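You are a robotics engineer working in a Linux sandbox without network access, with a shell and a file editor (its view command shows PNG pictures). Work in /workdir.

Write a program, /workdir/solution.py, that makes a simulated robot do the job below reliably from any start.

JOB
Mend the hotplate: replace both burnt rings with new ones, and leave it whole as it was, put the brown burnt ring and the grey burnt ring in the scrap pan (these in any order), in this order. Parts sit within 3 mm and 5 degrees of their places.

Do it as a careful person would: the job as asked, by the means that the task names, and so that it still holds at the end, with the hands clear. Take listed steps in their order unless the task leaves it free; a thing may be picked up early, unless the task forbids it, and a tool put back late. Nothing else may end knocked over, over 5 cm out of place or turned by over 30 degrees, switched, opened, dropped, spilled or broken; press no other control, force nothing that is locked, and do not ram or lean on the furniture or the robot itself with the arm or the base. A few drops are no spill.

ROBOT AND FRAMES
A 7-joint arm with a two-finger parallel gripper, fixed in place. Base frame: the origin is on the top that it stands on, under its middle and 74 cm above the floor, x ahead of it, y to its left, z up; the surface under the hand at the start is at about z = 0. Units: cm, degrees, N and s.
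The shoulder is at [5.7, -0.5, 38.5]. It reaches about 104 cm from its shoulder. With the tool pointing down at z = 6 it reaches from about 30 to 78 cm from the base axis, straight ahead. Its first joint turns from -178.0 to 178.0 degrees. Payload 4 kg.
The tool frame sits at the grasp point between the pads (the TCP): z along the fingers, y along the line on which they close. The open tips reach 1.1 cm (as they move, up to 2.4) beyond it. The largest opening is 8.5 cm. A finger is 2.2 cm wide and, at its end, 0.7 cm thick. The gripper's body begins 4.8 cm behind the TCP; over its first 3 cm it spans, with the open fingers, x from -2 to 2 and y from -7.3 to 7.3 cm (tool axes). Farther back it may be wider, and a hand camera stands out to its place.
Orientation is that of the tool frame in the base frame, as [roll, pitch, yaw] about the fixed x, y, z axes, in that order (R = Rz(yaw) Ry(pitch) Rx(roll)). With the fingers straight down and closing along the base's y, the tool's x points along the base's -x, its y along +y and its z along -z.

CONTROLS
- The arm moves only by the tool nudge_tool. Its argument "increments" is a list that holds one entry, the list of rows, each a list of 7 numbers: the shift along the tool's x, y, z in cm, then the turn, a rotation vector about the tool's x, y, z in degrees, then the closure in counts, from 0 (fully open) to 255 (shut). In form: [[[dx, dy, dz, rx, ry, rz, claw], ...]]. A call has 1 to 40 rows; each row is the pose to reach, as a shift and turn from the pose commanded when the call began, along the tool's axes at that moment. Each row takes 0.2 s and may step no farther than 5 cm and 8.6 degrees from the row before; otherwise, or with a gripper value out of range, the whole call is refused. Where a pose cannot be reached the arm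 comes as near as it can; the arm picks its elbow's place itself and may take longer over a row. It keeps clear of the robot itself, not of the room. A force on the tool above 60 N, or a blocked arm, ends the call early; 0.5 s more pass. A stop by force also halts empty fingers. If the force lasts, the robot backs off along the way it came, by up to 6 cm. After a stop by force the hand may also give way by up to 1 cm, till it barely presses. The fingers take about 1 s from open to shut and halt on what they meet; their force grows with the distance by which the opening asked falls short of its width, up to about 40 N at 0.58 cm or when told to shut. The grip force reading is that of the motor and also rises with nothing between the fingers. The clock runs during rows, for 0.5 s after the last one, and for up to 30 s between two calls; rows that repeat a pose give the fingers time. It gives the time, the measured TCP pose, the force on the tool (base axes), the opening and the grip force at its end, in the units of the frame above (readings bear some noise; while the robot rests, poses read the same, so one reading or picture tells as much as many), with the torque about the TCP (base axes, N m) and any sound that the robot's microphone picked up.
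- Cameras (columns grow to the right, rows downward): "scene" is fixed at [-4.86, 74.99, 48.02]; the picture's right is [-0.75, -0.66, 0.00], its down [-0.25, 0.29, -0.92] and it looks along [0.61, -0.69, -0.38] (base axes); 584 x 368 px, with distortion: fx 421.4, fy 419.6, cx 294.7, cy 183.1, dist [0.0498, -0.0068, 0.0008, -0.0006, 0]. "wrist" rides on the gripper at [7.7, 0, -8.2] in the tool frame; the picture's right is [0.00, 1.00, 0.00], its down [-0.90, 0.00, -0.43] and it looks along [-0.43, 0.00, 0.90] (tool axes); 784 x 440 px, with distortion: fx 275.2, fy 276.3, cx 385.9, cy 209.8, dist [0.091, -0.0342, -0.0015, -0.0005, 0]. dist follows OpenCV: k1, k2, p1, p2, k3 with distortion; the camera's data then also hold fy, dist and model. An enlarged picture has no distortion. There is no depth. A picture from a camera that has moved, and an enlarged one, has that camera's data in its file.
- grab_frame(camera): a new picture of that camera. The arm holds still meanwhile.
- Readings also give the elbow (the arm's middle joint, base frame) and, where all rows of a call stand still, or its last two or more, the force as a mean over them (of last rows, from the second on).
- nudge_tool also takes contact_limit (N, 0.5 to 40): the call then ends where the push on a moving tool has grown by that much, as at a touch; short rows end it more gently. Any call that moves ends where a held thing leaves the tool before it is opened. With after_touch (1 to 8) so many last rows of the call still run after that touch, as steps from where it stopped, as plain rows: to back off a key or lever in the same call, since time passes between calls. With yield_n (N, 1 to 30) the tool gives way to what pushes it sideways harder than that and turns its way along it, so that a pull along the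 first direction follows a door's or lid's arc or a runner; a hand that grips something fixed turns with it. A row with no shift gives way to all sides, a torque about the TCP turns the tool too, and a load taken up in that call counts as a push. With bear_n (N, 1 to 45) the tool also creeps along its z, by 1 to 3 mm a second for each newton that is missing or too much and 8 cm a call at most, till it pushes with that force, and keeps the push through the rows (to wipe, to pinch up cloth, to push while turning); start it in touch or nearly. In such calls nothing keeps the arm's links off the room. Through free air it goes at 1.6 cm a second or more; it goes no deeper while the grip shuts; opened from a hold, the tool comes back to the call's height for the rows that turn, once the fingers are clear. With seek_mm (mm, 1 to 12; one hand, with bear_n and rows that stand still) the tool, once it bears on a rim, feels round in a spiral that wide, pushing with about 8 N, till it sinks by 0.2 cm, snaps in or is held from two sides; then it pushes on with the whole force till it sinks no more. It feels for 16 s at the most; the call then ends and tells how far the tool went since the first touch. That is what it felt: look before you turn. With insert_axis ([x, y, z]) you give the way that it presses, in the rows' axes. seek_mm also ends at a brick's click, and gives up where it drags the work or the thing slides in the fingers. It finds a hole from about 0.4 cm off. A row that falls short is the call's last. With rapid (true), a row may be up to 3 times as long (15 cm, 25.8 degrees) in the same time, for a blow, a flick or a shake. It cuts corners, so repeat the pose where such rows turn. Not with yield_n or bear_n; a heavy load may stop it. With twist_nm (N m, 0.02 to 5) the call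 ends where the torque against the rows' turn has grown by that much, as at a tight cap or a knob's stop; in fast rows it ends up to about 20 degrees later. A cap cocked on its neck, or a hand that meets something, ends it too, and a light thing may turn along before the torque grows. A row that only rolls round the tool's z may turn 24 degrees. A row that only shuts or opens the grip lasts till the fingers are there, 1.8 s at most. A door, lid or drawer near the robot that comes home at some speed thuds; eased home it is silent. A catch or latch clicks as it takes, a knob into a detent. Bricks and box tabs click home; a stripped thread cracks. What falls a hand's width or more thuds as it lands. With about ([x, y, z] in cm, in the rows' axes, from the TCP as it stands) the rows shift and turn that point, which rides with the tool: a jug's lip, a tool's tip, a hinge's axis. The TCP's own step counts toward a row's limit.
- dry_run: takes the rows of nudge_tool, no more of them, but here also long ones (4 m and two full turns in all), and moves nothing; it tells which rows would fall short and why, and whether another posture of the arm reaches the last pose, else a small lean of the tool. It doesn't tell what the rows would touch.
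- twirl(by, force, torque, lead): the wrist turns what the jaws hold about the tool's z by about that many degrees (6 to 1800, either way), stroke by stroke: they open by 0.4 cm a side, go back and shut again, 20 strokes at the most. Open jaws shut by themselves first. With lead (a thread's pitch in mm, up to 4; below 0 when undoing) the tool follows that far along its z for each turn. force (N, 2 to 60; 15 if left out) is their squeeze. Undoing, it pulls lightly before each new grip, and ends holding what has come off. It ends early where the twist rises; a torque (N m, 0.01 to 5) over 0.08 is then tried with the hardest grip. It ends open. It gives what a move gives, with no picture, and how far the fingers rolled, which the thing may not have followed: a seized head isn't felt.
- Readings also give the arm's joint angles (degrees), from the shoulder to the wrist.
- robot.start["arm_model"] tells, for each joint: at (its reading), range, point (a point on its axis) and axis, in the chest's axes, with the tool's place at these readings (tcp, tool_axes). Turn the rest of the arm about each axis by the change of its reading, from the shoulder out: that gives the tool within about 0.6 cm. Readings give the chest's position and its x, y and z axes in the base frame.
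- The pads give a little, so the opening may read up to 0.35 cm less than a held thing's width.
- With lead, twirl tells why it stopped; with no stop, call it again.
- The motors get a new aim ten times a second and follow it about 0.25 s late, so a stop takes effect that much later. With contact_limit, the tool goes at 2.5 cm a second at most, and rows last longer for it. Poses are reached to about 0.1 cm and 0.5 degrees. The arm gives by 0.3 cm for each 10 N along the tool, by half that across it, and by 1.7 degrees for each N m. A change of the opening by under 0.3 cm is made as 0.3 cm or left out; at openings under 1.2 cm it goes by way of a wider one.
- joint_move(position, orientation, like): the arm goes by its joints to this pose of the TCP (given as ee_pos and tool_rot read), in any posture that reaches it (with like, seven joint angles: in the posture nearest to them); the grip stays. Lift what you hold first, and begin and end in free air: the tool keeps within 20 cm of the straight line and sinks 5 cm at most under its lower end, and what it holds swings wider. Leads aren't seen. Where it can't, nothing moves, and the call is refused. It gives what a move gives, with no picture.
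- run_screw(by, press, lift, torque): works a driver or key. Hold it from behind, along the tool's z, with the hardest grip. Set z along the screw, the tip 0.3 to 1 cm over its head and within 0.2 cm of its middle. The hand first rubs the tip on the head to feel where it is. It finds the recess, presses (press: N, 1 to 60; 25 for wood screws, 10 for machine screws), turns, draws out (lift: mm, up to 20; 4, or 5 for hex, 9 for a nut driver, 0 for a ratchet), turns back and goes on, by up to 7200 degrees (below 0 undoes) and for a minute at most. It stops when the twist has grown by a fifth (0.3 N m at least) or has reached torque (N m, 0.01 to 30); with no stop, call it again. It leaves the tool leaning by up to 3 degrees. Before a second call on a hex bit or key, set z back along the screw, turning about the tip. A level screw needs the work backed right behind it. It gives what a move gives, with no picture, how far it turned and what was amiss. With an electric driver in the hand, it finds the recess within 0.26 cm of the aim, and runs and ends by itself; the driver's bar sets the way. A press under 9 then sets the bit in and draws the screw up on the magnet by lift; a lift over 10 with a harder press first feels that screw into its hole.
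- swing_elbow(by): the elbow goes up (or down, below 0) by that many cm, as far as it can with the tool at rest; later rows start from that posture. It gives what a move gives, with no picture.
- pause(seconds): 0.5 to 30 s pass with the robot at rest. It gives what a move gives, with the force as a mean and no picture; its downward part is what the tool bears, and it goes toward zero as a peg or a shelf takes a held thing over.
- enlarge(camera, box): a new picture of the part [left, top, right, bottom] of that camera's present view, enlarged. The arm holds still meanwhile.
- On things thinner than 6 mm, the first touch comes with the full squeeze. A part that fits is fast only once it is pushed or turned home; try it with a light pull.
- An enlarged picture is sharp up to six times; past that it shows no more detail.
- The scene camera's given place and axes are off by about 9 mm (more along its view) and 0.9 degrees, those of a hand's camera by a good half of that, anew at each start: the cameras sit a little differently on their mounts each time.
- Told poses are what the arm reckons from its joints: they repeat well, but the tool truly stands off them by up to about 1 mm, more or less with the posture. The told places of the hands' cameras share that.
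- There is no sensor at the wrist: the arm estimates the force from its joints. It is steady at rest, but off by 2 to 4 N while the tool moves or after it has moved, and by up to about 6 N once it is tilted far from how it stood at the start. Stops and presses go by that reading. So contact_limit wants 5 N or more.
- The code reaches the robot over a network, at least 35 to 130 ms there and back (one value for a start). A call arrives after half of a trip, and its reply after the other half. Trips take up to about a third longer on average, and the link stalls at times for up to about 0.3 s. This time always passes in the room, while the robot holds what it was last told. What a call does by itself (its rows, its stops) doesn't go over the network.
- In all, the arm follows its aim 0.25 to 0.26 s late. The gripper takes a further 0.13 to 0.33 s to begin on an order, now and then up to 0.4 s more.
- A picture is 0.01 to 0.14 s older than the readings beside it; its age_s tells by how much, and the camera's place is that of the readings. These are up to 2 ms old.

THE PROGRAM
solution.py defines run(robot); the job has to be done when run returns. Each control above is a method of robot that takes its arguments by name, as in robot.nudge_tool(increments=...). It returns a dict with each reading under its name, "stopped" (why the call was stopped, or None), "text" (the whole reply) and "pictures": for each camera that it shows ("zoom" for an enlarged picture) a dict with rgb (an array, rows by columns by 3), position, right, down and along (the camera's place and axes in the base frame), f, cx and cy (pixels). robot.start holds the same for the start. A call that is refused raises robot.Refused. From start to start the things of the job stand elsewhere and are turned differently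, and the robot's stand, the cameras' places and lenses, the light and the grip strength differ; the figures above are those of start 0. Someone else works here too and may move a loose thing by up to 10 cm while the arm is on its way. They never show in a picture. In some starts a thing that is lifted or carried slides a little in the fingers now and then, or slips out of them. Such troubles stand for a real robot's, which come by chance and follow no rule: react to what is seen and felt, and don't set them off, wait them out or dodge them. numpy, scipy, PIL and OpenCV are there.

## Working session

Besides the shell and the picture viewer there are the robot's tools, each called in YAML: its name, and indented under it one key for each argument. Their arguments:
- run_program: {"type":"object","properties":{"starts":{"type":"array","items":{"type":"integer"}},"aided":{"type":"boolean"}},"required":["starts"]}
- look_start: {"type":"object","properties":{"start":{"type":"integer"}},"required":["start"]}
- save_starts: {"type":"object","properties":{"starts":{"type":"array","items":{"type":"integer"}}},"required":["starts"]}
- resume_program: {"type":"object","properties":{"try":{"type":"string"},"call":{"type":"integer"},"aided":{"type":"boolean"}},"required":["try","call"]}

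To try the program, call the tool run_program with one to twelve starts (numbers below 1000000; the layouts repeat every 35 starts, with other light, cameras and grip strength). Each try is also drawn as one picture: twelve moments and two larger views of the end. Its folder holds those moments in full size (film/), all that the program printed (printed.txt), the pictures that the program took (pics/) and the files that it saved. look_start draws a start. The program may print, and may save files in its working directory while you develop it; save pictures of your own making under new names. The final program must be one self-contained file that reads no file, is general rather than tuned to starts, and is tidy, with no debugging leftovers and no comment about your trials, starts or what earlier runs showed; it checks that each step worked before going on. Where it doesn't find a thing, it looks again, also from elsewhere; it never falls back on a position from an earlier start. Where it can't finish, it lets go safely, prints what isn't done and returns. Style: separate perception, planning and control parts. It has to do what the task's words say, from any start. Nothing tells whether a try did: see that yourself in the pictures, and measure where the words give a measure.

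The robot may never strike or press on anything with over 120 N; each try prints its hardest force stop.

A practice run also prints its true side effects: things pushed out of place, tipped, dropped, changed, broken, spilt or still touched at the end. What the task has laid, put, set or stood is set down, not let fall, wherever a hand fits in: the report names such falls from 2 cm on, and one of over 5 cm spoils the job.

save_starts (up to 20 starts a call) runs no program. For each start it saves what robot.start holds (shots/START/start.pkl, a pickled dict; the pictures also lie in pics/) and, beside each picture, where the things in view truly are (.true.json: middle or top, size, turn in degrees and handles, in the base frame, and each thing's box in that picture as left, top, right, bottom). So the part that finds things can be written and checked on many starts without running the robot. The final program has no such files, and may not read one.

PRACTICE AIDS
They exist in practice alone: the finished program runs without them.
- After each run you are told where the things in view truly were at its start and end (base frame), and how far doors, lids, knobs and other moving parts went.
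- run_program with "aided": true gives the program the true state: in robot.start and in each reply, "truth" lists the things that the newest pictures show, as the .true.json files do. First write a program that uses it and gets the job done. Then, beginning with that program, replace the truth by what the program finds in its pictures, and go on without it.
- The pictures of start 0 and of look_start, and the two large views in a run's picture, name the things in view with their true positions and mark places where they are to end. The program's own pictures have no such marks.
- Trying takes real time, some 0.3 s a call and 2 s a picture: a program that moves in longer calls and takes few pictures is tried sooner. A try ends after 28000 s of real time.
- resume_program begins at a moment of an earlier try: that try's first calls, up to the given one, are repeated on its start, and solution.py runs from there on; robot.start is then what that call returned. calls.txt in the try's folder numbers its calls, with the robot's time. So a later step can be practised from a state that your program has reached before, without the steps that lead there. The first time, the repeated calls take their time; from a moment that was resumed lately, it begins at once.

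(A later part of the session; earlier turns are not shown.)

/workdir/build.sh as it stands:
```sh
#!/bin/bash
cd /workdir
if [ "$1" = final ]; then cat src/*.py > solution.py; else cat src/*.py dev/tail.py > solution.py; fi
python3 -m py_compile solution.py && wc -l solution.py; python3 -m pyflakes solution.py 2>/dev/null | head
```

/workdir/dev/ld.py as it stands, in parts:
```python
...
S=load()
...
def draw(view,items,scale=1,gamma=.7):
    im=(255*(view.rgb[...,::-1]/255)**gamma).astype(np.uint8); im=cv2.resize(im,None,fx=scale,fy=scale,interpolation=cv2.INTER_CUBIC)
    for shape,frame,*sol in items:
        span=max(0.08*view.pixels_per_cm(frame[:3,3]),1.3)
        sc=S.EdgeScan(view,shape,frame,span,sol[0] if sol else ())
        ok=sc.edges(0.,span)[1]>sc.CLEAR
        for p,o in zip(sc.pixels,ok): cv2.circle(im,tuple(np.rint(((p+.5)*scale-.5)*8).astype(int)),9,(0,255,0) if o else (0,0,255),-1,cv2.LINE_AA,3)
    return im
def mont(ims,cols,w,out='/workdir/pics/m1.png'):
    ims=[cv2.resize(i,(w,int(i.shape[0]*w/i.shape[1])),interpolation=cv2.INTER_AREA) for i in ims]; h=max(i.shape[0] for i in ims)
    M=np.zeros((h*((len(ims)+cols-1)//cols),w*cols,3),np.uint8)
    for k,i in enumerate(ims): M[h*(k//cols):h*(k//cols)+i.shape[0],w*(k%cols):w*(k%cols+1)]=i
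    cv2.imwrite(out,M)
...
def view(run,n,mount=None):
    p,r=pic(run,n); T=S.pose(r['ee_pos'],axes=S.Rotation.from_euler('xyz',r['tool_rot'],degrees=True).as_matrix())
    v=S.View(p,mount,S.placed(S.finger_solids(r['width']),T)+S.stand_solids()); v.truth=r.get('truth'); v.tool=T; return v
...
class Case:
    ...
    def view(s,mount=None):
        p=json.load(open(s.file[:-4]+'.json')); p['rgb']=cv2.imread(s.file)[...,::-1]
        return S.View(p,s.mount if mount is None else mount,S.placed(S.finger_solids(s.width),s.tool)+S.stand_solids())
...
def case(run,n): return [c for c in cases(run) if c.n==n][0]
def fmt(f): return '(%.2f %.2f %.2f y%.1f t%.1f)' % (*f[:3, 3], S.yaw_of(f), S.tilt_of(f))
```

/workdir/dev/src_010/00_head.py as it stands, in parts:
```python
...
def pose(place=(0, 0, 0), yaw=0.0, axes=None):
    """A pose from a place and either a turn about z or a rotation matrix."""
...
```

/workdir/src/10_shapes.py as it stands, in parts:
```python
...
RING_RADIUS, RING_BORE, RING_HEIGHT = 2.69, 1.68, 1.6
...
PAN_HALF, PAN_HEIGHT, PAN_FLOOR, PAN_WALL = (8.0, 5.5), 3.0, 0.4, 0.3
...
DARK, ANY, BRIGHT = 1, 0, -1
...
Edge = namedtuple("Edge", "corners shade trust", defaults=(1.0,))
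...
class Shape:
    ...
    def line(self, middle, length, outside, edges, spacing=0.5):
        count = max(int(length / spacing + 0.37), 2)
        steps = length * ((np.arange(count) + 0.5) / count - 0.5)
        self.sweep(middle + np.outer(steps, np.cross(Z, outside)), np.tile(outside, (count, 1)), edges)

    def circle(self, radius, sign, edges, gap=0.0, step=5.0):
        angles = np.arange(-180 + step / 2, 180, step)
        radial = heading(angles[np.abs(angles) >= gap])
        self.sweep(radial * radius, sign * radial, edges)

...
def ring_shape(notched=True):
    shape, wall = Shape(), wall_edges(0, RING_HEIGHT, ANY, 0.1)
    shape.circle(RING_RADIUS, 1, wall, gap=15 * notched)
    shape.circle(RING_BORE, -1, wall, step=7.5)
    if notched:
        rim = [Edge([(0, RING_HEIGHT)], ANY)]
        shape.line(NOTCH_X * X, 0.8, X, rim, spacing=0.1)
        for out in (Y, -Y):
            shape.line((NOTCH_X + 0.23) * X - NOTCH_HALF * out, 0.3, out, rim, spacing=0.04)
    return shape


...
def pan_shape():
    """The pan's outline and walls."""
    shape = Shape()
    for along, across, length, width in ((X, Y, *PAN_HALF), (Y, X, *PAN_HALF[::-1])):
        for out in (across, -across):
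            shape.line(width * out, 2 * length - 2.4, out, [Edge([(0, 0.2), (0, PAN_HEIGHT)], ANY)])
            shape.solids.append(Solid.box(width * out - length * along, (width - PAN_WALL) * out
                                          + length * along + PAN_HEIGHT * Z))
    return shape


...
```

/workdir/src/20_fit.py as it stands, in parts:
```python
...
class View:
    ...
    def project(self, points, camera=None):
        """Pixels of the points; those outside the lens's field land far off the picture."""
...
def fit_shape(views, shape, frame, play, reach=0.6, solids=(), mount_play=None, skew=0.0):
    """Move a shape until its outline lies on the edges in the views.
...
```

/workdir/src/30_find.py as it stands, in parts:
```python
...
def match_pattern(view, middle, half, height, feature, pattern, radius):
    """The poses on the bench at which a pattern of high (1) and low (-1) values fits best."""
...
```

View /workdir/pics/m1.png

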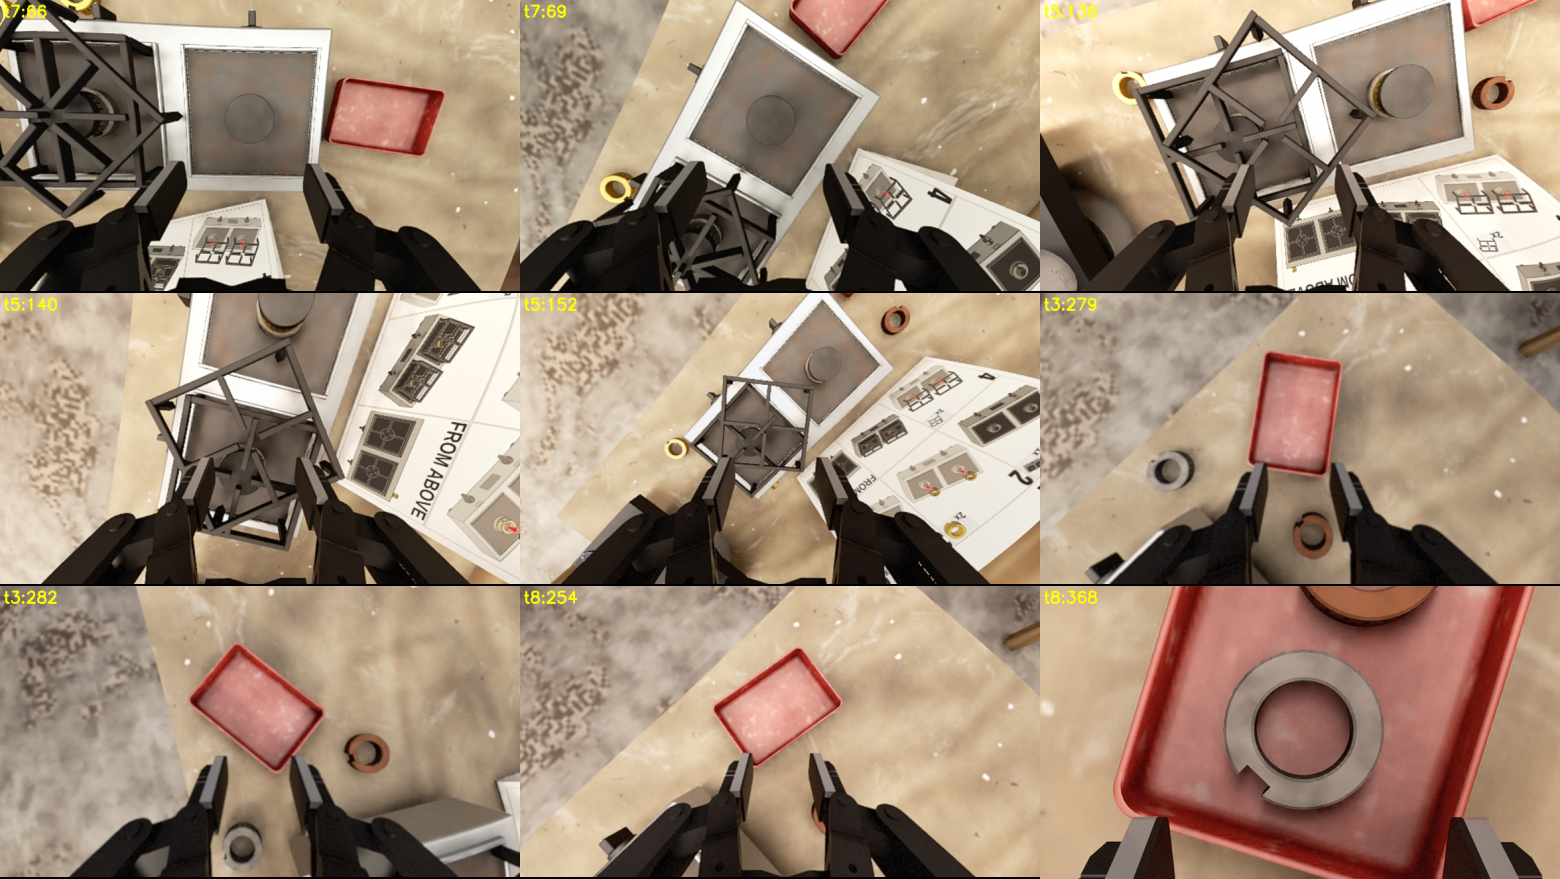

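```bash
cd /workdir/dev && cat > t15.py <<'E'
from ld import *
ims=[]
for r,n in (('011_start3',279),('011_start3',282),('011_start8',254),('011_start8',257),('011_start2',278),('011_start8',264)):
    c=case(r,n); v=c.view(); t=[t for t in c.truth if t['name']=='scrap'][0]
    for score,fr in S.match_pattern(v,t['top'],30,1.5,S.redness,S.pan_pattern,16)[:1]:
        fit=S.fit_shape([v],S.PAN,fr,[1,1,0,0,0,5],reach=1.5)
        print(r,n,round(score,2),fmt(fr),fmt(fit.pose),fit[1:],t['top'],t['yaw'])
        im=draw(v,[(S.PAN,fit.pose)],3); p=(3*v.project(fit.pose[:3,3])).astype(int); ims.append(im[max(p[1]-330,0):p[1]+330,p[0]-330:p[0]+330])
mont(ims[:3],3,520)
E
python3 t15.py; grep -h GRIP ../runs/011*/log.txt | awk '{$1="";print}' | sed 's/true.*//' | awk -F'[][]' '{split($2,a," "); if (a[1]^2+a[3]^2>0.06 || a[5]^2>6 || a[6]^2>4) print}'
```

```text
011_start3 279 0.71 (83.47 27.30 0.00 y35.0 t0.0) (82.56 26.92 0.00 y36.1 t0.0) (0.55, 0.9090909090909091) [82.8, 27.3, 0.4] -144.0
011_start3 282 0.73 (82.13 27.30 0.00 y35.0 t0.0) (82.58 26.89 0.00 y36.0 t0.0) (0.5595238095238095, 0.9545454545454546) [82.8, 27.3, 0.4] -144.0
011_start8 254 0.62 (84.93 22.90 0.00 y170.0 t0.0) (85.60 22.75 0.00 y168.6 t0.0) (0.5357142857142857, 0.9545454545454546) [85.6, 22.9, 0.4] 171.0
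011_start8 257 0.63 (85.60 22.90 0.00 y175.0 t0.0) (85.27 22.78 0.00 y170.2 t0.0) (0.5301204819277109, 0.9431818181818182) [85.6, 22.9, 0.4] 171.0
011_start2 278 0.64 (75.27 -25.90 0.00 y145.0 t0.0) (74.51 -26.19 0.00 y147.0 t0.0) (0.6071428571428571, 0.9545454545454546) [74.6, -25.9, 0.4] 147.0
011_start8 264 0.71 (86.27 22.90 0.00 y170.0 t0.0) (85.63 22.90 0.00 y170.5 t0.0) (0.5, 1.0) [85.6, 22.9, 0.4] 171.0
 new ring change [ 1.8000e-01 1.3000e-01 -1.7000e-01 2.2840e+01 3.0000e-02 1.2671e+02] err(0.10 0.25 0.15 y-128.7) 
 new ring change [ 1.800e-01 -4.000e-02 -5.000e-02 -2.340e+01 2.200e-01 -1.268e+02] err(-0.22 0.04 0.20 y-0.1) 
 new ring change [ 0.22 -0.04 -0.17 -0.03 -0.71 -0.07] err(0.08 -0.19 0.03 y0.1) 
 burnt ring change [ 0.02 -0.09 0.27 -0. 2.3 -0. ] err(-0.09 0.16 0.17 y-0.4) 
 new ring change [-1.5000e-01 -1.0000e-02 -2.7000e-01 5.1000e-01 4.8000e-01 1.1216e+02] err(-0.05 0.13 0.22 y-111.8) 
 new ring change [ -0.16 0.22 -0. -0.74 -0.32 -112.29] err(-0.26 0.12 0.27 y0.7) 
 grate change [ 0.03 -0.1 0.36 -0. -0.39 -0.13] err(-0.03 0.06 0.11 y0.2) 
 new ring change [-6.0000e-02 1.3000e-01 -2.2000e-01 1.6000e-01 -2.4000e-01 -1.4002e+02] err(-0.22 0.10 0.21 y139.6) 
 new ring change [-2.5000e-01 1.2000e-01 0.0000e+00 -2.9000e-01 2.0000e-01 1.3953e+02] err(0.00 0.10 0.18 y-0.6) 
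 burnt ring change [-0.46 -0.1 0.46 0. -1.2 -0. ] err(-0.17 0.08 0.08 y0.2) 
 burnt ring change [ 0.21 -0.11 -0.17 0. -0.31 -0. ] err(-0.11 0.04 0.13 y-0.1) 
 burnt ring change [ 0.35 0.01 -0.44 0. -1.86 -0. ] err(0.01 -0.00 0.08 y-0.6) 
 burnt ring change [ 0.35 -0.01 -0.45 0. -1.55 -0. ] err(0.03 -0.02 0.13 y-0.6) 
 burnt ring change [ 0.42 0.01 -0.47 0. -1.8 -0. ] err(0.01 -0.01 0.12 y-0.1) 
 burnt ring change [ 0.4 -0.04 -0.42 0. -1.8 -0. ] err(-0.02 -0.01 0.05 y-0.5) 
 burnt ring change [ 0.38 -0.01 -0.47 0. -1.73 -0. ] err(-0.02 0.01 0.05 y-1.5) 
```

View /workdir/pics/m1.png

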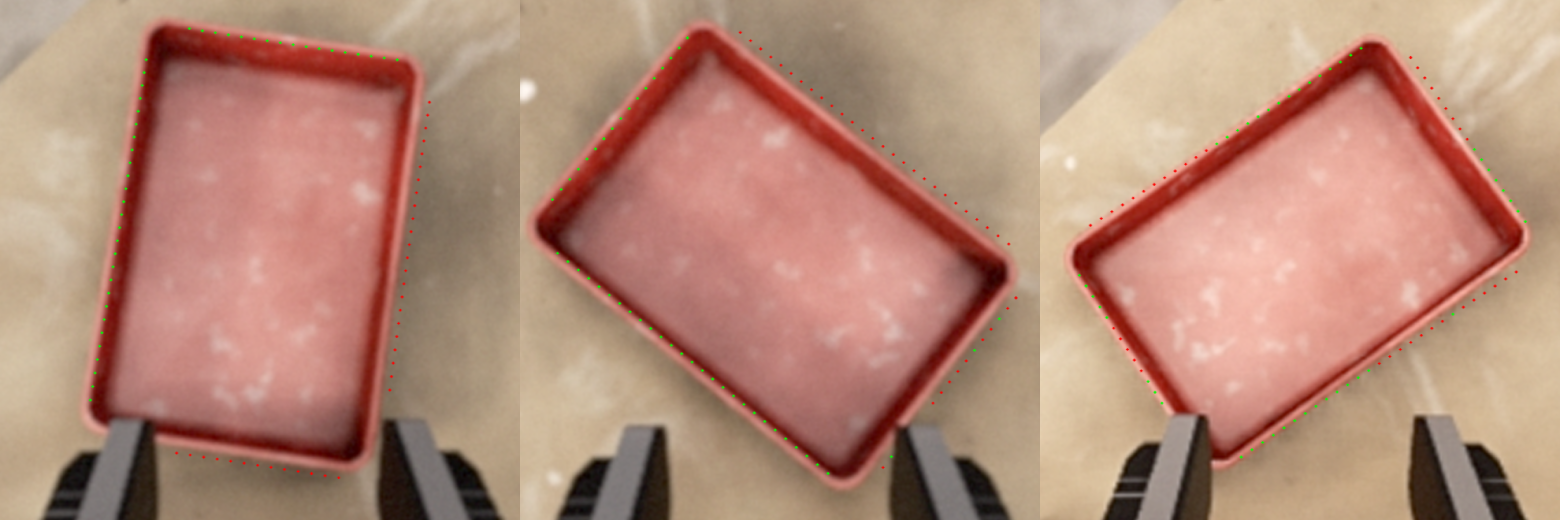

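```bash
cd /workdir && python3 - <<'E'
p='src/10_shapes.py'; s=open(p).read()
s=s.replace('''            shape.line(width * out, 2 * length - 2.4, out, [Edge([(0, 0.2), (0, PAN_HEIGHT)], ANY)])
''','''            shape.line(width * out, 2 * length - 2.4, out, [Edge([(0, 0.2), (0, PAN_HEIGHT)], ANY)])
            shape.line((width - PAN_WALL) * out, 2 * length - 2.4, -out,
                       [Edge([(0, PAN_HEIGHT)], ANY), Edge([(0, PAN_FLOOR)], DARK, 0.3)])
''').replace("shape.circle(RING_BORE, -1, wall, step=7.5)","shape.circle(RING_BORE, -1, wall, step=3.6)")
open(p,'w').write(s)
E
cd dev; python3 t15.py; grep -E 'GRIP.*new ring.*e\+02' ../runs/011*/log.txt | cut -c1-50; cd ..; ./build.sh
```

```text
011_start3 279 0.71 (83.47 27.30 0.00 y35.0 t0.0) (82.61 27.36 0.00 y36.0 t0.0) (0.8757396449704142, 0.9602272727272727) [82.8, 27.3, 0.4] -144.0
011_start3 282 0.73 (82.13 27.30 0.00 y35.0 t0.0) (82.83 27.08 0.00 y36.0 t0.0) (0.815028901734104, 0.9829545454545454) [82.8, 27.3, 0.4] -144.0
011_start8 254 0.62 (84.93 22.90 0.00 y170.0 t0.0) (85.54 23.21 0.00 y170.7 t0.0) (0.6627218934911243, 0.9602272727272727) [85.6, 22.9, 0.4] 171.0
011_start8 257 0.63 (85.60 22.90 0.00 y175.0 t0.0) (85.60 23.01 0.00 y170.7 t0.0) (0.935672514619883, 0.9715909090909091) [85.6, 22.9, 0.4] 171.0
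011_start2 278 0.64 (75.27 -25.90 0.00 y145.0 t0.0) (74.69 -25.93 0.00 y147.0 t0.0) (0.9298245614035088, 0.9715909090909091) [74.6, -25.9, 0.4] 147.0
011_start8 264 0.71 (86.27 22.90 0.00 y170.0 t0.0) (85.40 22.38 0.00 y170.1 t0.0) (0.7215909090909091, 1.0) [85.6, 22.9, 0.4] 171.0
../runs/011_start11/log.txt: GRIP#200 new ring cha
../runs/011_start11/log.txt: GRIP#205 new ring cha
../runs/011_start3/log.txt: GRIP#108 new ring chan
../runs/011_start3/log.txt: GRIP#231 new ring chan
../runs/011_start3/log.txt: GRIP#236 new ring chan
1639 solution.py
```

run_program:
  starts: [0,1,4,6,9,10,12,13,14,15]
  aided: true

```text
start 0: the program ran to its end; ended at 423 s after 298 calls; force stops 0; side effects: none; picture: runs/012_start0/film.png
truly, at the start (base frame, cm): new flame ring middle [26.1, 27.1, 0.8], turned 51.0 degrees; burner cap middle [60.0, 7.0, 11.7], turned 180.0 degrees; pan grate middle [60.0, 7.0, 11.3], turned 180.0 degrees; new flame ring middle [18.7, 14.7, 0.8], turned -177.0 degrees; burner cap middle [40.0, 7.0, 11.7], turned 180.0 degrees; pan grate middle [40.0, 7.0, 11.3], turned 180.0 degrees; burnt ring middle [60.0, 7.0, 10.7], turned 180.0 degrees; burnt ring middle [40.0, 7.0, 10.7], turned 180.0 degrees; scrap top [82.2, 16.2, 0.4], turned -152.0 degrees; salvaged hotplate middle [50.0, 6.0, 5.6], turned 180.0 degrees; salvaged hotplate left knob middle [60.0, 19.1, 4.5], turned to -0.0 degrees (shut 0.0, open 90.0); salvaged hotplate right knob middle [40.0, 19.1, 4.5], turned to 0.0 degrees (shut 0.0, open 90.0); leaflet middle [48.2, -29.6, 13.3], turned 171.0 degrees
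truly, at the end (base frame, cm): new flame ring middle [60.0, 7.0, 10.7], turned -180.0 degrees; burner cap middle [60.1, 7.0, 11.7], turned 179.0 degrees; pan grate middle [60.1, 6.9, 11.3], turned 180.0 degrees; new flame ring middle [40.0, 7.0, 10.7], turned 180.0 degrees; burner cap middle [40.1, 7.0, 11.7], turned -180.0 degrees; pan grate middle [40.1, 6.9, 11.3], turned 180.0 degrees; burnt ring middle [85.0, 17.7, 1.2], turned -92.0 degrees; burnt ring middle [78.8, 14.5, 1.2], turned -122.0 degrees; scrap top [82.2, 16.2, 0.4], turned -152.0 degrees; scrap pan middle [82.2, 16.2, 1.5], turned -152.0 degrees; salvaged hotplate left knob middle [60.0, 19.1, 4.5], turned to 0.0 degrees (shut 0.0, open 90.0); salvaged hotplate middle [50.0, 6.0, 5.6], turned 180.0 degrees; salvaged hotplate right knob middle [40.0, 19.1, 4.5], turned to 0.0 degrees (shut 0.0, open 90.0)
truly, parts that move: salvaged hotplate left knob turns from 0 (shut) to 90 (open) degrees: -0 at the start, -0 to -0 on the way, 0 at the end; salvaged hotplate right knob turns from 0 (shut) to 90 (open) degrees: 0 at the start, 0 to 0 on the way, 0 at the end

start 1: the program ran to its end; ended at 426 s after 286 calls; force stops 0; side effects: none; picture: runs/012_start1/film.png
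truly, at the start (base frame, cm): new flame ring middle [17.5, 21.9, 0.8], turned -163.0 degrees; burner cap middle [55.0, 12.0, 11.7], turned 180.0 degrees; pan grate middle [55.0, 12.0, 11.3], turned 180.0 degrees; new flame ring middle [2.3, 23.8, 0.8], turned -130.0 degrees; burner cap middle [35.0, 12.0, 11.7], turned 180.0 degrees; pan grate middle [35.0, 12.0, 11.3], turned 180.0 degrees; burnt ring middle [55.0, 12.0, 10.7], turned 180.0 degrees; burnt ring middle [35.0, 12.0, 10.7], turned 180.0 degrees; scrap top [83.5, 23.4, 0.4], turned 176.0 degrees; salvaged hotplate middle [45.0, 11.0, 5.6], turned 180.0 degrees; leaflet middle [44.8, -22.9, 13.3], turned 176.0 degrees; salvaged hotplate left knob middle [55.0, 24.1, 4.5], turned to 0.0 degrees (shut 0.0, open 90.0); salvaged hotplate right knob middle [35.0, 24.1, 4.5], turned to 0.0 degrees (shut 0.0, open 90.0)
truly, at the end (base frame, cm): new flame ring middle [55.0, 11.9, 10.7], turned -180.0 degrees; burner cap middle [55.0, 11.9, 11.7], turned 179.0 degrees; pan grate middle [54.9, 12.0, 11.3], turned 180.0 degrees; new flame ring middle [35.0, 11.9, 10.7], turned 179.0 degrees; burner cap middle [35.0, 12.0, 11.7], turned -179.0 degrees; pan grate middle [35.0, 12.0, 11.3], turned -180.0 degrees; burnt ring middle [86.7, 23.1, 1.2], turned -154.0 degrees; burnt ring middle [79.7, 23.8, 1.2], turned -124.0 degrees; scrap top [83.5, 23.4, 0.4], turned 176.0 degrees; scrap pan middle [83.5, 23.4, 1.5], turned 176.0 degrees; salvaged hotplate left knob middle [55.0, 24.1, 4.5], turned to 0.0 degrees (shut 0.0, open 90.0); salvaged hotplate middle [45.0, 11.0, 5.6], turned 180.0 degrees
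truly, parts that move: salvaged hotplate left knob turns from 0 (shut) to 90 (open) degrees: 0 at the start, 0 to 0 on the way, 0 at the end; salvaged hotplate right knob turns from 0 (shut) to 90 (open) degrees: 0 at the start, 0 to 0 on the way, 0 at the end

start 4: the program ran to its end; ended at 118 s after 90 calls; force stops 0; side effects: none; picture: runs/012_start4/film.png
truly, at the start (base frame, cm): new flame ring middle [33.4, 18.6, 0.8], turned 70.0 degrees; burner cap middle [55.0, 2.0, 11.7], turned 180.0 degrees; pan grate middle [55.0, 2.0, 11.3], turned 180.0 degrees; new flame ring middle [14.9, 17.5, 0.8], turned -24.0 degrees; burner cap middle [35.0, 2.0, 11.7], turned 180.0 degrees; pan grate middle [35.0, 2.0, 11.3], turned 180.0 degrees; burnt ring middle [55.0, 2.0, 10.7], turned 180.0 degrees; burnt ring middle [35.0, 2.0, 10.7], turned 180.0 degrees; scrap top [76.9, 4.3, 0.4], turned -178.0 degrees; salvaged hotplate middle [45.0, 1.0, 5.6], turned 180.0 degrees; salvaged hotplate right knob middle [35.0, 14.1, 4.5], turned to 0.0 degrees (shut 0.0, open 90.0); salvaged hotplate left knob middle [55.0, 14.1, 4.5], turned to 0.0 degrees (shut 0.0, open 90.0)
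truly, at the end (base frame, cm): new flame ring middle [33.4, 18.6, 0.8], turned 70.0 degrees; burner cap middle [55.0, 2.0, 11.7], turned 180.0 degrees; pan grate middle [35.7, 2.4, 12.6], turned -137.0 degrees; new flame ring middle [14.9, 17.5, 0.8], turned -24.0 degrees; burner cap middle [35.0, 2.0, 11.7], turned 180.0 degrees; pan grate middle [35.0, 2.0, 11.3], turned 180.0 degrees; burnt ring middle [55.0, 2.0, 10.7], turned 180.0 degrees; burnt ring middle [35.0, 2.0, 10.7], turned 180.0 degrees; scrap top [76.9, 4.3, 0.4], turned -178.0 degrees; salvaged hotplate middle [45.0, 1.0, 5.6], turned 180.0 degrees; salvaged hotplate right knob middle [35.0, 14.1, 4.5], turned to 0.0 degrees (shut 0.0, open 90.0); salvaged hotplate left knob middle [55.0, 14.1, 4.5], turned to 0.0 degrees (shut 0.0, open 90.0); leaflet middle [38.5, -30.6, 13.3], turned 174.0 degrees
truly, parts that move: salvaged hotplate right knob turns from 0 (shut) to 90 (open) degrees: 0 at the start, 0 to 0 on the way, 0 at the end; salvaged hotplate left knob turns from 0 (shut) to 90 (open) degrees: 0 at the start, 0 to 0 on the way, 0 at the end
the grate slipped out of the fingers; trying again
Not done: the grate was not found again

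start 6: the program ran to its end; ended at 102 s after 72 calls; force stops 0; side effects: none; picture: runs/012_start6/film.png
truly, at the start (base frame, cm): new flame ring middle [17.3, 28.1, 0.8], turned 51.0 degrees; burner cap middle [55.0, 17.0, 11.7], turned 180.0 degrees; pan grate middle [55.0, 17.0, 11.3], turned 180.0 degrees; new flame ring middle [4.1, 28.5, 0.8], turned -155.0 degrees; burner cap middle [35.0, 17.0, 11.7], turned 180.0 degrees; pan grate middle [35.0, 17.0, 11.3], turned 180.0 degrees; burnt ring middle [55.0, 17.0, 10.7], turned 180.0 degrees; burnt ring middle [35.0, 17.0, 10.7], turned 180.0 degrees; scrap top [78.8, 25.8, 0.4], turned 161.0 degrees; salvaged hotplate left knob middle [55.0, 29.1, 4.5], turned to 0.0 degrees (shut 0.0, open 90.0); salvaged hotplate right knob middle [35.0, 29.1, 4.5], turned to 0.0 degrees (shut 0.0, open 90.0); salvaged hotplate middle [45.0, 16.0, 5.6], turned 180.0 degrees
truly, at the end (base frame, cm): new flame ring middle [17.3, 28.1, 0.8], turned 51.0 degrees; burner cap middle [55.0, 17.0, 11.7], turned 180.0 degrees; pan grate middle [43.3, 15.4, 12.1], turned -160.0 degrees; new flame ring middle [4.1, 28.5, 0.8], turned -155.0 degrees; burner cap middle [35.1, 16.8, 11.7], turned 180.0 degrees; pan grate middle [35.0, 17.0, 11.3], turned -180.0 degrees; burnt ring middle [55.0, 17.0, 10.7], turned 180.0 degrees; burnt ring middle [35.0, 16.9, 10.7], turned 180.0 degrees; scrap top [78.8, 25.8, 0.4], turned 161.0 degrees; salvaged hotplate middle [45.0, 16.0, 5.6], turned 180.0 degrees; salvaged hotplate right knob middle [35.0, 29.1, 4.5], turned to 0.0 degrees (shut 0.0, open 90.0); salvaged hotplate left knob middle [55.0, 29.1, 4.5], turned to 0.0 degrees (shut 0.0, open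 90.0)
truly, parts that move: salvaged hotplate left knob turns from 0 (shut) to 90 (open) degrees: 0 at the start, 0 to 0 on the way, 0 at the end; salvaged hotplate right knob turns from 0 (shut) to 90 (open) degrees: 0 at the start, 0 to 0 on the way, 0 at the end
the grate slipped out of the fingers; trying again
Not done: the grate was not found again

start 9: the program ran to its end; ended at 538 s after 327 calls; force stops 0; side effects: burnt ring was let fall 4 cm into its place; picture: runs/012_start9/film.png
truly, at the start (base frame, cm): new flame ring middle [24.8, 22.7, 0.8], turned -46.0 degrees; burner cap middle [60.0, 7.0, 11.7], turned 180.0 degrees; pan grate middle [60.0, 7.0, 11.3], turned 180.0 degrees; new flame ring middle [21.9, 13.7, 0.8], turned 56.0 degrees; burner cap middle [40.0, 7.0, 11.7], turned 180.0 degrees; pan grate middle [40.0, 7.0, 11.3], turned 180.0 degrees; burnt ring middle [60.0, 7.0, 10.7], turned 180.0 degrees; burnt ring middle [40.0, 7.0, 10.7], turned 180.0 degrees; scrap top [86.8, 14.9, 0.4], turned 175.0 degrees; salvaged hotplate middle [50.0, 6.0, 5.6], turned 180.0 degrees; salvaged hotplate right knob middle [40.0, 19.1, 4.5], turned to 0.0 degrees (shut 0.0, open 90.0); salvaged hotplate left knob middle [60.0, 19.1, 4.5], turned to 0.0 degrees (shut 0.0, open 90.0)
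truly, at the end (base frame, cm): new flame ring middle [60.0, 7.0, 10.7], turned 180.0 degrees; burner cap middle [60.0, 7.0, 11.7], turned 180.0 degrees; pan grate middle [60.0, 7.0, 11.3], turned 180.0 degrees; new flame ring middle [40.1, 7.0, 10.7], turned 180.0 degrees; burner cap middle [40.0, 7.0, 11.7], turned -176.0 degrees; pan grate middle [40.0, 7.0, 11.3], turned 180.0 degrees; burnt ring middle [89.9, 14.8, 1.2], turned -125.0 degrees; burnt ring middle [82.6, 14.9, 1.2], turned -95.0 degrees; scrap top [86.8, 14.9, 0.4], turned 175.0 degrees; scrap pan middle [86.8, 14.9, 1.5], turned 175.0 degrees; salvaged hotplate left knob middle [60.0, 19.1, 4.5], turned to 0.0 degrees (shut 0.0, open 90.0); salvaged hotplate middle [50.0, 6.0, 5.6], turned 180.0 degrees; salvaged hotplate right knob middle [40.0, 19.1, 4.5], turned to 0.0 degrees (shut 0.0, open 90.0); leaflet middle [59.9, -22.3, 13.3], turned -174.0 degrees
truly, parts that move: salvaged hotplate right knob turns from 0 (shut) to 90 (open) degrees: 0 at the start, 0 to 0 on the way, 0 at the end; salvaged hotplate left knob turns from 0 (shut) to 90 (open) degrees: 0 at the start, 0 to 0 on the way, 0 at the end
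the burnt ring slipped out of the fingers; trying again
Not done: the burnt ring cannot be reached

start 10: the program ran to its end; ended at 325 s after 187 calls; force stops 0; side effects: none; picture: runs/012_start10/film.png
truly, at the start (base frame, cm): new flame ring middle [32.6, 33.5, 0.8], turned -39.0 degrees; burner cap middle [45.0, 17.0, 11.7], turned 180.0 degrees; pan grate middle [45.0, 17.0, 11.3], turned 180.0 degrees; new flame ring middle [20.0, 32.7, 0.8], turned -170.0 degrees; burner cap middle [25.0, 17.0, 11.7], turned 180.0 degrees; pan grate middle [25.0, 17.0, 11.3], turned 180.0 degrees; burnt ring middle [45.0, 17.0, 10.7], turned 180.0 degrees; burnt ring middle [25.0, 17.0, 10.7], turned 180.0 degrees; scrap top [72.5, 22.6, 0.4], turned -177.0 degrees; leaflet middle [39.9, -17.3, 13.3], turned 174.0 degrees; salvaged hotplate middle [35.0, 16.0, 5.6], turned 180.0 degrees
truly, at the end (base frame, cm): new flame ring middle [45.1, 17.0, 10.7], turned -180.0 degrees; burner cap middle [45.0, 17.0, 11.7], turned -180.0 degrees; pan grate middle [45.1, 17.0, 11.3], turned 180.0 degrees; new flame ring middle [20.0, 32.7, 0.8], turned -170.0 degrees; burner cap middle [25.0, 17.1, 11.7], turned -179.0 degrees; pan grate middle [36.9, 16.3, 12.1], turned 162.0 degrees; burnt ring middle [62.5, 8.9, 0.8], turned 165.0 degrees; burnt ring middle [25.0, 17.1, 10.7], turned -180.0 degrees; scrap top [72.5, 22.6, 0.4], turned -177.0 degrees; salvaged hotplate middle [35.0, 16.0, 5.6], turned 180.0 degrees; salvaged hotplate left knob middle [45.0, 29.1, 4.5], turned to 0.0 degrees (shut 0.0, open 90.0); salvaged hotplate right knob middle [25.0, 29.1, 4.5], turned to 0.0 degrees (shut 0.0, open 90.0)
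truly, parts that move: salvaged hotplate right knob turns from 0 (shut) to 90 (open) degrees: 0 at the start, 0 to 0 on the way, 0 at the end; salvaged hotplate left knob turns from 0 (shut) to 90 (open) degrees: 0 at the start, 0 to 0 on the way, 0 at the end
the grate slipped out of the fingers; trying again
Not done: the grate was not found again

start 12: the program ran to its end; ended at 97 s after 70 calls; force stops 0; side effects: none; picture: runs/012_start12/film.png
truly, at the start (base frame, cm): new flame ring middle [22.1, 25.4, 0.8], turned -88.0 degrees; burner cap middle [60.0, 12.0, 11.7], turned 180.0 degrees; pan grate middle [60.0, 12.0, 11.3], turned 180.0 degrees; new flame ring middle [42.5, 29.2, 0.8], turned -69.0 degrees; burner cap middle [40.0, 12.0, 11.7], turned 180.0 degrees; pan grate middle [40.0, 12.0, 11.3], turned 180.0 degrees; burnt ring middle [60.0, 12.0, 10.7], turned 180.0 degrees; burnt ring middle [40.0, 12.0, 10.7], turned 180.0 degrees; scrap top [85.6, 15.7, 0.4], turned 163.0 degrees; salvaged hotplate right knob middle [40.0, 24.1, 4.5], turned to 0.0 degrees (shut 0.0, open 90.0)
truly, at the end (base frame, cm): new flame ring middle [22.1, 25.4, 0.8], turned -88.0 degrees; burner cap middle [60.0, 12.0, 11.7], turned 180.0 degrees; pan grate middle [60.0, 11.9, 11.3], turned -180.0 degrees; new flame ring middle [42.5, 29.2, 0.8], turned -69.0 degrees; burner cap middle [40.0, 12.0, 11.7], turned 180.0 degrees; pan grate middle [40.0, 12.0, 11.3], turned 180.0 degrees; burnt ring middle [60.0, 12.0, 10.7], turned 180.0 degrees; burnt ring middle [40.0, 12.0, 10.7], turned 180.0 degrees; scrap top [85.6, 15.7, 0.4], turned 163.0 degrees; salvaged hotplate middle [50.0, 11.0, 5.6], turned 180.0 degrees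; salvaged hotplate left knob middle [60.0, 24.1, 4.5], turned to 0.0 degrees (shut 0.0, open 90.0); salvaged hotplate right knob middle [40.0, 24.1, 4.5], turned to 0.0 degrees (shut 0.0, open 90.0)
truly, parts that move: salvaged hotplate right knob turns from 0 (shut) to 90 (open) degrees: 0 at the start, 0 to 0 on the way, 0 at the end; salvaged hotplate left knob turns from 0 (shut) to 90 (open) degrees: 0 at the start, 0 to 0 on the way, 0 at the end
the grate slipped out of the fingers; trying again
Not done: the grate was not found again

start 13: the program ran to its end; ended at 573 s after 378 calls; force stops 0; side effects: none; picture: runs/012_start13/film.png
truly, at the start (base frame, cm): new flame ring middle [33.3, 10.0, 0.8], turned -21.0 degrees; burner cap middle [54.4, -30.4, 11.7], turned 135.0 degrees; pan grate middle [54.4, -30.4, 11.3], turned 135.0 degrees; new flame ring middle [47.9, -1.1, 0.8], turned -55.0 degrees; burner cap middle [40.3, -16.3, 11.7], turned 135.0 degrees; pan grate middle [40.3, -16.3, 11.3], turned 135.0 degrees; burnt ring middle [54.4, -30.4, 10.7], turned 135.0 degrees; burnt ring middle [40.3, -16.3, 10.7], turned 135.0 degrees; scrap top [79.9, -41.1, 0.4], turned 143.0 degrees; salvaged hotplate right knob middle [48.9, -7.7, 4.5], turned to 0.0 degrees (shut 0.0, open 90.0); salvaged hotplate middle [46.7, -24.0, 5.6], turned 135.0 degrees; salvaged hotplate left knob middle [63.0, -21.8, 4.5], turned to 0.0 degrees (shut 0.0, open 90.0)
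truly, at the end (base frame, cm): new flame ring middle [40.3, -16.2, 10.7], turned 135.0 degrees; burner cap middle [54.5, -30.4, 11.7], turned 135.0 degrees; pan grate middle [54.4, -30.4, 11.3], turned 135.0 degrees; new flame ring middle [54.5, -30.4, 10.7], turned 135.0 degrees; burner cap middle [40.3, -16.3, 11.7], turned 135.0 degrees; pan grate middle [40.3, -16.3, 11.3], turned 135.0 degrees; burnt ring middle [63.0, -46.8, 0.8], turned 104.0 degrees; burnt ring middle [43.4, 4.7, 0.8], turned 165.0 degrees; scrap top [79.9, -41.1, 0.4], turned 143.0 degrees; scrap pan middle [79.9, -41.1, 1.5], turned 143.0 degrees; salvaged hotplate left knob middle [63.0, -21.8, 4.5], turned to 0.0 degrees (shut 0.0, open 90.0); salvaged hotplate middle [46.7, -24.0, 5.6], turned 135.0 degrees; leaflet middle [20.4, -41.1, 13.3], turned 145.0 degrees; salvaged hotplate right knob middle [48.9, -7.7, 4.5], turned to 0.0 degrees (shut 0.0, open 90.0)
truly, parts that move: salvaged hotplate right knob turns from 0 (shut) to 90 (open) degrees: 0 at the start, 0 to 0 on the way, 0 at the end; salvaged hotplate left knob turns from 0 (shut) to 90 (open) degrees: 0 at the start, 0 to 0 on the way, 0 at the end
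Not done: the burnt ring could not be put in its place

start 14: the program ran to its end; ended at 96 s after 71 calls; force stops 0; side effects: none; picture: runs/012_start14/film.png
truly, at the start (base frame, cm): new flame ring middle [1.6, 30.2, 0.8], turned 170.0 degrees; burner cap middle [37.5, 47.4, 11.7], turned -135.0 degrees; pan grate middle [37.5, 47.4, 11.3], turned -135.0 degrees; new flame ring middle [-9.6, 23.2, 0.8], turned -104.0 degrees; burner cap middle [23.3, 33.2, 11.7], turned -135.0 degrees; pan grate middle [23.3, 33.2, 11.3], turned -135.0 degrees; burnt ring middle [37.5, 47.4, 10.7], turned -135.0 degrees; burnt ring middle [23.3, 33.2, 10.7], turned -135.0 degrees; scrap top [53.5, 64.1, 0.4], turned -133.0 degrees; leaflet middle [57.0, 28.9, 13.3], turned -142.0 degrees; salvaged hotplate middle [31.1, 39.6, 5.6], turned -135.0 degrees
truly, at the end (base frame, cm): new flame ring middle [1.6, 30.2, 0.8], turned 170.0 degrees; burner cap middle [37.5, 47.4, 11.7], turned -135.0 degrees; pan grate middle [37.5, 47.4, 11.3], turned -135.0 degrees; new flame ring middle [-9.6, 23.2, 0.8], turned -104.0 degrees; burner cap middle [23.3, 33.2, 11.7], turned -135.0 degrees; pan grate middle [23.3, 33.2, 11.3], turned -135.0 degrees; burnt ring middle [37.5, 47.4, 10.7], turned -135.0 degrees; burnt ring middle [23.3, 33.2, 10.7], turned -135.0 degrees; scrap top [53.5, 64.1, 0.4], turned -133.0 degrees; scrap pan middle [53.5, 64.1, 1.5], turned -133.0 degrees; salvaged hotplate left knob middle [28.9, 56.0, 4.5], turned to 0.0 degrees (shut 0.0, open 90.0); salvaged hotplate middle [31.1, 39.6, 5.6], turned -135.0 degrees; leaflet middle [57.0, 28.9, 13.3], turned -142.0 degrees; salvaged hotplate right knob middle [14.8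, 41.8, 4.5], turned to 0.0 degrees (shut 0.0, open 90.0)
truly, parts that move: salvaged hotplate right knob turns from 0 (shut) to 90 (open) degrees: 0 at the start, 0 to 0 on the way, 0 at the end; salvaged hotplate left knob turns from 0 (shut) to 90 (open) degrees: 0 at the start, 0 to 0 on the way, 0 at the end
Not done: two new rings were not found

start 15: the program ran to its end; ended at 271 s after 188 calls; force stops 0; side effects: none; picture: runs/012_start15/film.png
truly, at the start (base frame, cm): new flame ring middle [30.2, 23.2, 0.8], turned -48.0 degrees; burner cap middle [50.0, 7.0, 11.7], turned 180.0 degrees; pan grate middle [50.0, 7.0, 11.3], turned 180.0 degrees; new flame ring middle [14.0, 23.3, 0.8], turned -32.0 degrees; burner cap middle [30.0, 7.0, 11.7], turned 180.0 degrees; pan grate middle [30.0, 7.0, 11.3], turned 180.0 degrees; burnt ring middle [50.0, 7.0, 10.7], turned 180.0 degrees; burnt ring middle [30.0, 7.0, 10.7], turned 180.0 degrees; scrap top [75.9, 11.7, 0.4], turned 144.0 degrees; salvaged hotplate left knob middle [50.0, 19.1, 4.5], turned to 0.0 degrees (shut 0.0, open 90.0); salvaged hotplate middle [40.0, 6.0, 5.6], turned 180.0 degrees; salvaged hotplate right knob middle [30.0, 19.1, 4.5], turned to 0.0 degrees (shut 0.0, open 90.0); scrap pan middle [75.9, 11.7, 1.5], turned 144.0 degrees
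truly, at the end (base frame, cm): new flame ring middle [50.0, 7.0, 10.7], turned -180.0 degrees; burner cap middle [50.0, 7.0, 11.7], turned 180.0 degrees; pan grate middle [50.0, 7.1, 11.3], turned 180.0 degrees; new flame ring middle [14.0, 23.3, 0.8], turned -32.0 degrees; burner cap middle [30.0, 7.0, 11.7], turned 180.0 degrees; pan grate middle [30.0, 7.0, 11.3], turned 180.0 degrees; burnt ring middle [67.6, 1.5, 0.8], turned 165.0 degrees; burnt ring middle [30.0, 7.0, 10.7], turned 180.0 degrees; scrap top [75.9, 11.7, 0.4], turned 144.0 degrees; salvaged hotplate middle [40.0, 6.0, 5.6], turned 180.0 degrees; salvaged hotplate left knob middle [50.0, 19.1, 4.5], turned to 0.0 degrees (shut 0.0, open 90.0); salvaged hotplate right knob middle [30.0, 19.1, 4.5], turned to 0.0 degrees (shut 0.0, open 90.0)
truly, parts that move: salvaged hotplate left knob turns from 0 (shut) to 90 (open) degrees: 0 at the start, 0 to 0 on the way, 0 at the end; salvaged hotplate right knob turns from 0 (shut) to 90 (open) degrees: 0 at the start, 0 to 0 on the way, 0 at the end
the grate slipped out of the fingers; trying again
Not done: the grate was not found again
```

```bash
cd /workdir/runs && for s in 4 6 10 12 15 9; do echo == $s; grep -B7 'slipped' 012_start$s/log.txt | grep -v '^     fit' | sed 's/ q .*STOP/ STOP/; s/ q .*//' | cut -c1-130; grep -A6 slipped 012_start$s/log.txt | grep TRUE; done
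```

```text
== 4
 SEE#59 grate True (55.03 2.05 8.50 y90.0 t0.0) err(0.03 0.05 -0.05 y-0.0) true[55.0, 2.0, 11.3] t0
  #60 n5 t85 54.99 2.00 18.08 | -179.8 0.0 44.9 F 1 0 1 w5.53
  #61 n5 t87 55.09 2.06 15.66 | -179.8 0.0 44.9 F -0 -0 1 w5.53
  #62 n1 t88 55.06 2.03 15.63 | -179.9 0.1 45.1 F -2 -1 0 w3.15
  #63 n9 t91 55.00 2.10 24.11 | -179.8 0.0 45.2 F -1 -1 -6 w3.15
  #65 n11 t93 35.07 2.19 25.00 | 179.4 0.2 90.1 F 1 -1 0 w0.0 STOP row 11: the held thing left the tool; the commanded pose is now
PRINT the grate slipped out of the fingers; trying again
   TRUE#69 pan grate [35.7, 2.4, 12.6] y-137.0 t0
== 6
 SEE#41 grate True (54.93 17.08 8.50 y90.0 t0.0) err(-0.07 0.08 -0.05 y0.0) true[55.0, 17.0, 11.3] t0
  #42 n5 t70 54.88 17.02 18.04 | 179.8 0.3 45.1 F 0 1 1 w5.51
  #43 n5 t71 54.90 17.07 15.60 | 179.8 0.3 45.1 F -0 1 -0 w5.51
  #44 n1 t73 54.92 17.09 15.62 | -180.0 -0.1 45.1 F 1 0 -0 w3.15
  #45 n9 t75 54.94 17.08 24.12 | 180.0 0.1 45.1 F 1 -0 -6 w3.15
  #47 n11 t78 41.05 17.04 24.75 | 179.6 -0.2 76.4 F 1 1 0 w0.0 STOP row 8: the held thing left the tool; the commanded pose is now
PRINT the grate slipped out of the fingers; trying again
   TRUE#51 pan grate [43.3, 15.4, 12.1] y-160.0 t4
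== 10
 SEE#156 grate True (24.99 17.09 8.50 y89.8 t0.0) err(-0.01 0.09 -0.05 y-0.2) true[25.0, 17.0, 11.3] t0
  #157 n5 t290 25.00 17.09 18.11 | 179.9 0.1 134.9 F 2 -2 3 w5.52
  #158 n6 t292 24.94 17.09 15.55 | 179.9 0.1 134.9 F 1 2 3 w5.52
  #159 n1 t294 24.97 17.09 15.60 | 179.9 0.1 134.6 F 1 -1 4 w3.15
  #160 n9 t296 24.98 17.07 24.11 | -179.7 -0.5 134.7 F 1 -0 -3 w3.15
  #162 n11 t298 39.68 17.09 24.83 | -179.9 -0.1 101.8 F 0 -3 2 w0.0 STOP row 8: the held thing left the tool; the commanded pose i
PRINT the grate slipped out of the fingers; trying again
   TRUE#166 pan grate [36.9, 16.3, 12.1] y162.0 t4
== 12
 SEE#41 grate True (60.05 12.03 8.50 y90.0 t0.0) err(0.05 0.03 -0.05 y-0.0) true[60.0, 12.0, 11.3] t0
  #42 n5 t69 60.07 12.05 18.06 | -179.8 0.2 45.0 F 1 0 1 w5.53
  #43 n5 t70 60.02 11.94 15.61 | 179.6 -0.2 45.0 F 1 -0 -0 w5.53
  #44 n1 t72 60.03 11.99 15.66 | 179.6 -0.2 45.0 F 1 -1 0 w3.17
  #45 n9 t74 60.15 12.07 23.02 | 180.0 -0.2 45.0 F 0 0 -0 w0.0 STOP row 8: the held thing left the tool; the commanded pose is now
PRINT the grate slipped out of the fingers; trying again
== 15
 SEE#157 grate True (29.95 7.01 9.40 y135.1 t0.0) err(-0.05 0.01 -0.05 y0.1) true[30.0, 7.0, 12.2] t0
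  #158 n5 t239 29.98 7.03 18.99 | 179.7 0.1 90.2 F 0 0 2 w5.58
  #159 n5 t241 29.96 6.98 16.54 | -179.8 -0.3 90.2 F 0 0 1 w5.58
  #160 n1 t242 29.97 6.99 16.55 | -179.8 -0.3 90.2 F 2 1 1 w3.16
  #161 n9 t244 29.93 7.03 25.00 | 180.0 0.1 90.3 F 1 1 -4 w3.16
  #163 n11 t247 50.00 6.88 24.14 | 179.8 -0.6 45.0 F -0 0 2 w0.0 STOP row 11: the held thing left the tool; the commanded pose is 
PRINT the grate slipped out of the fingers; trying again
== 9
 SEE#318 burnt ring True (82.98 15.35 -0.06 y175.0 t0.0) err(-0.22 0.05 -0.46 y1.0) true[83.2, 15.3, 1.2] t0
  #319 n5 t527 82.56 15.43 4.97 | 179.2 -21.0 -4.8 F 0 -1 -0 w5.96
  #320 n5 t528 82.47 15.40 2.61 | 179.3 -21.6 -4.8 F 1 -1 0 w5.96
  #321 n1 t530 82.52 15.44 2.75 | 179.2 -21.6 -4.7 F 0 -2 3 w5.19
  #322 n9 t532 80.70 15.69 9.72 | 179.3 -21.3 -4.6 F -0 -1 0 w1.44 STOP row 8: the held thing left the tool; the commanded pose is
PRINT the burnt ring slipped out of the fingers; trying again
   TRUE#326 burnt ring [82.6, 14.9, 1.2] y-95.0 t0
```

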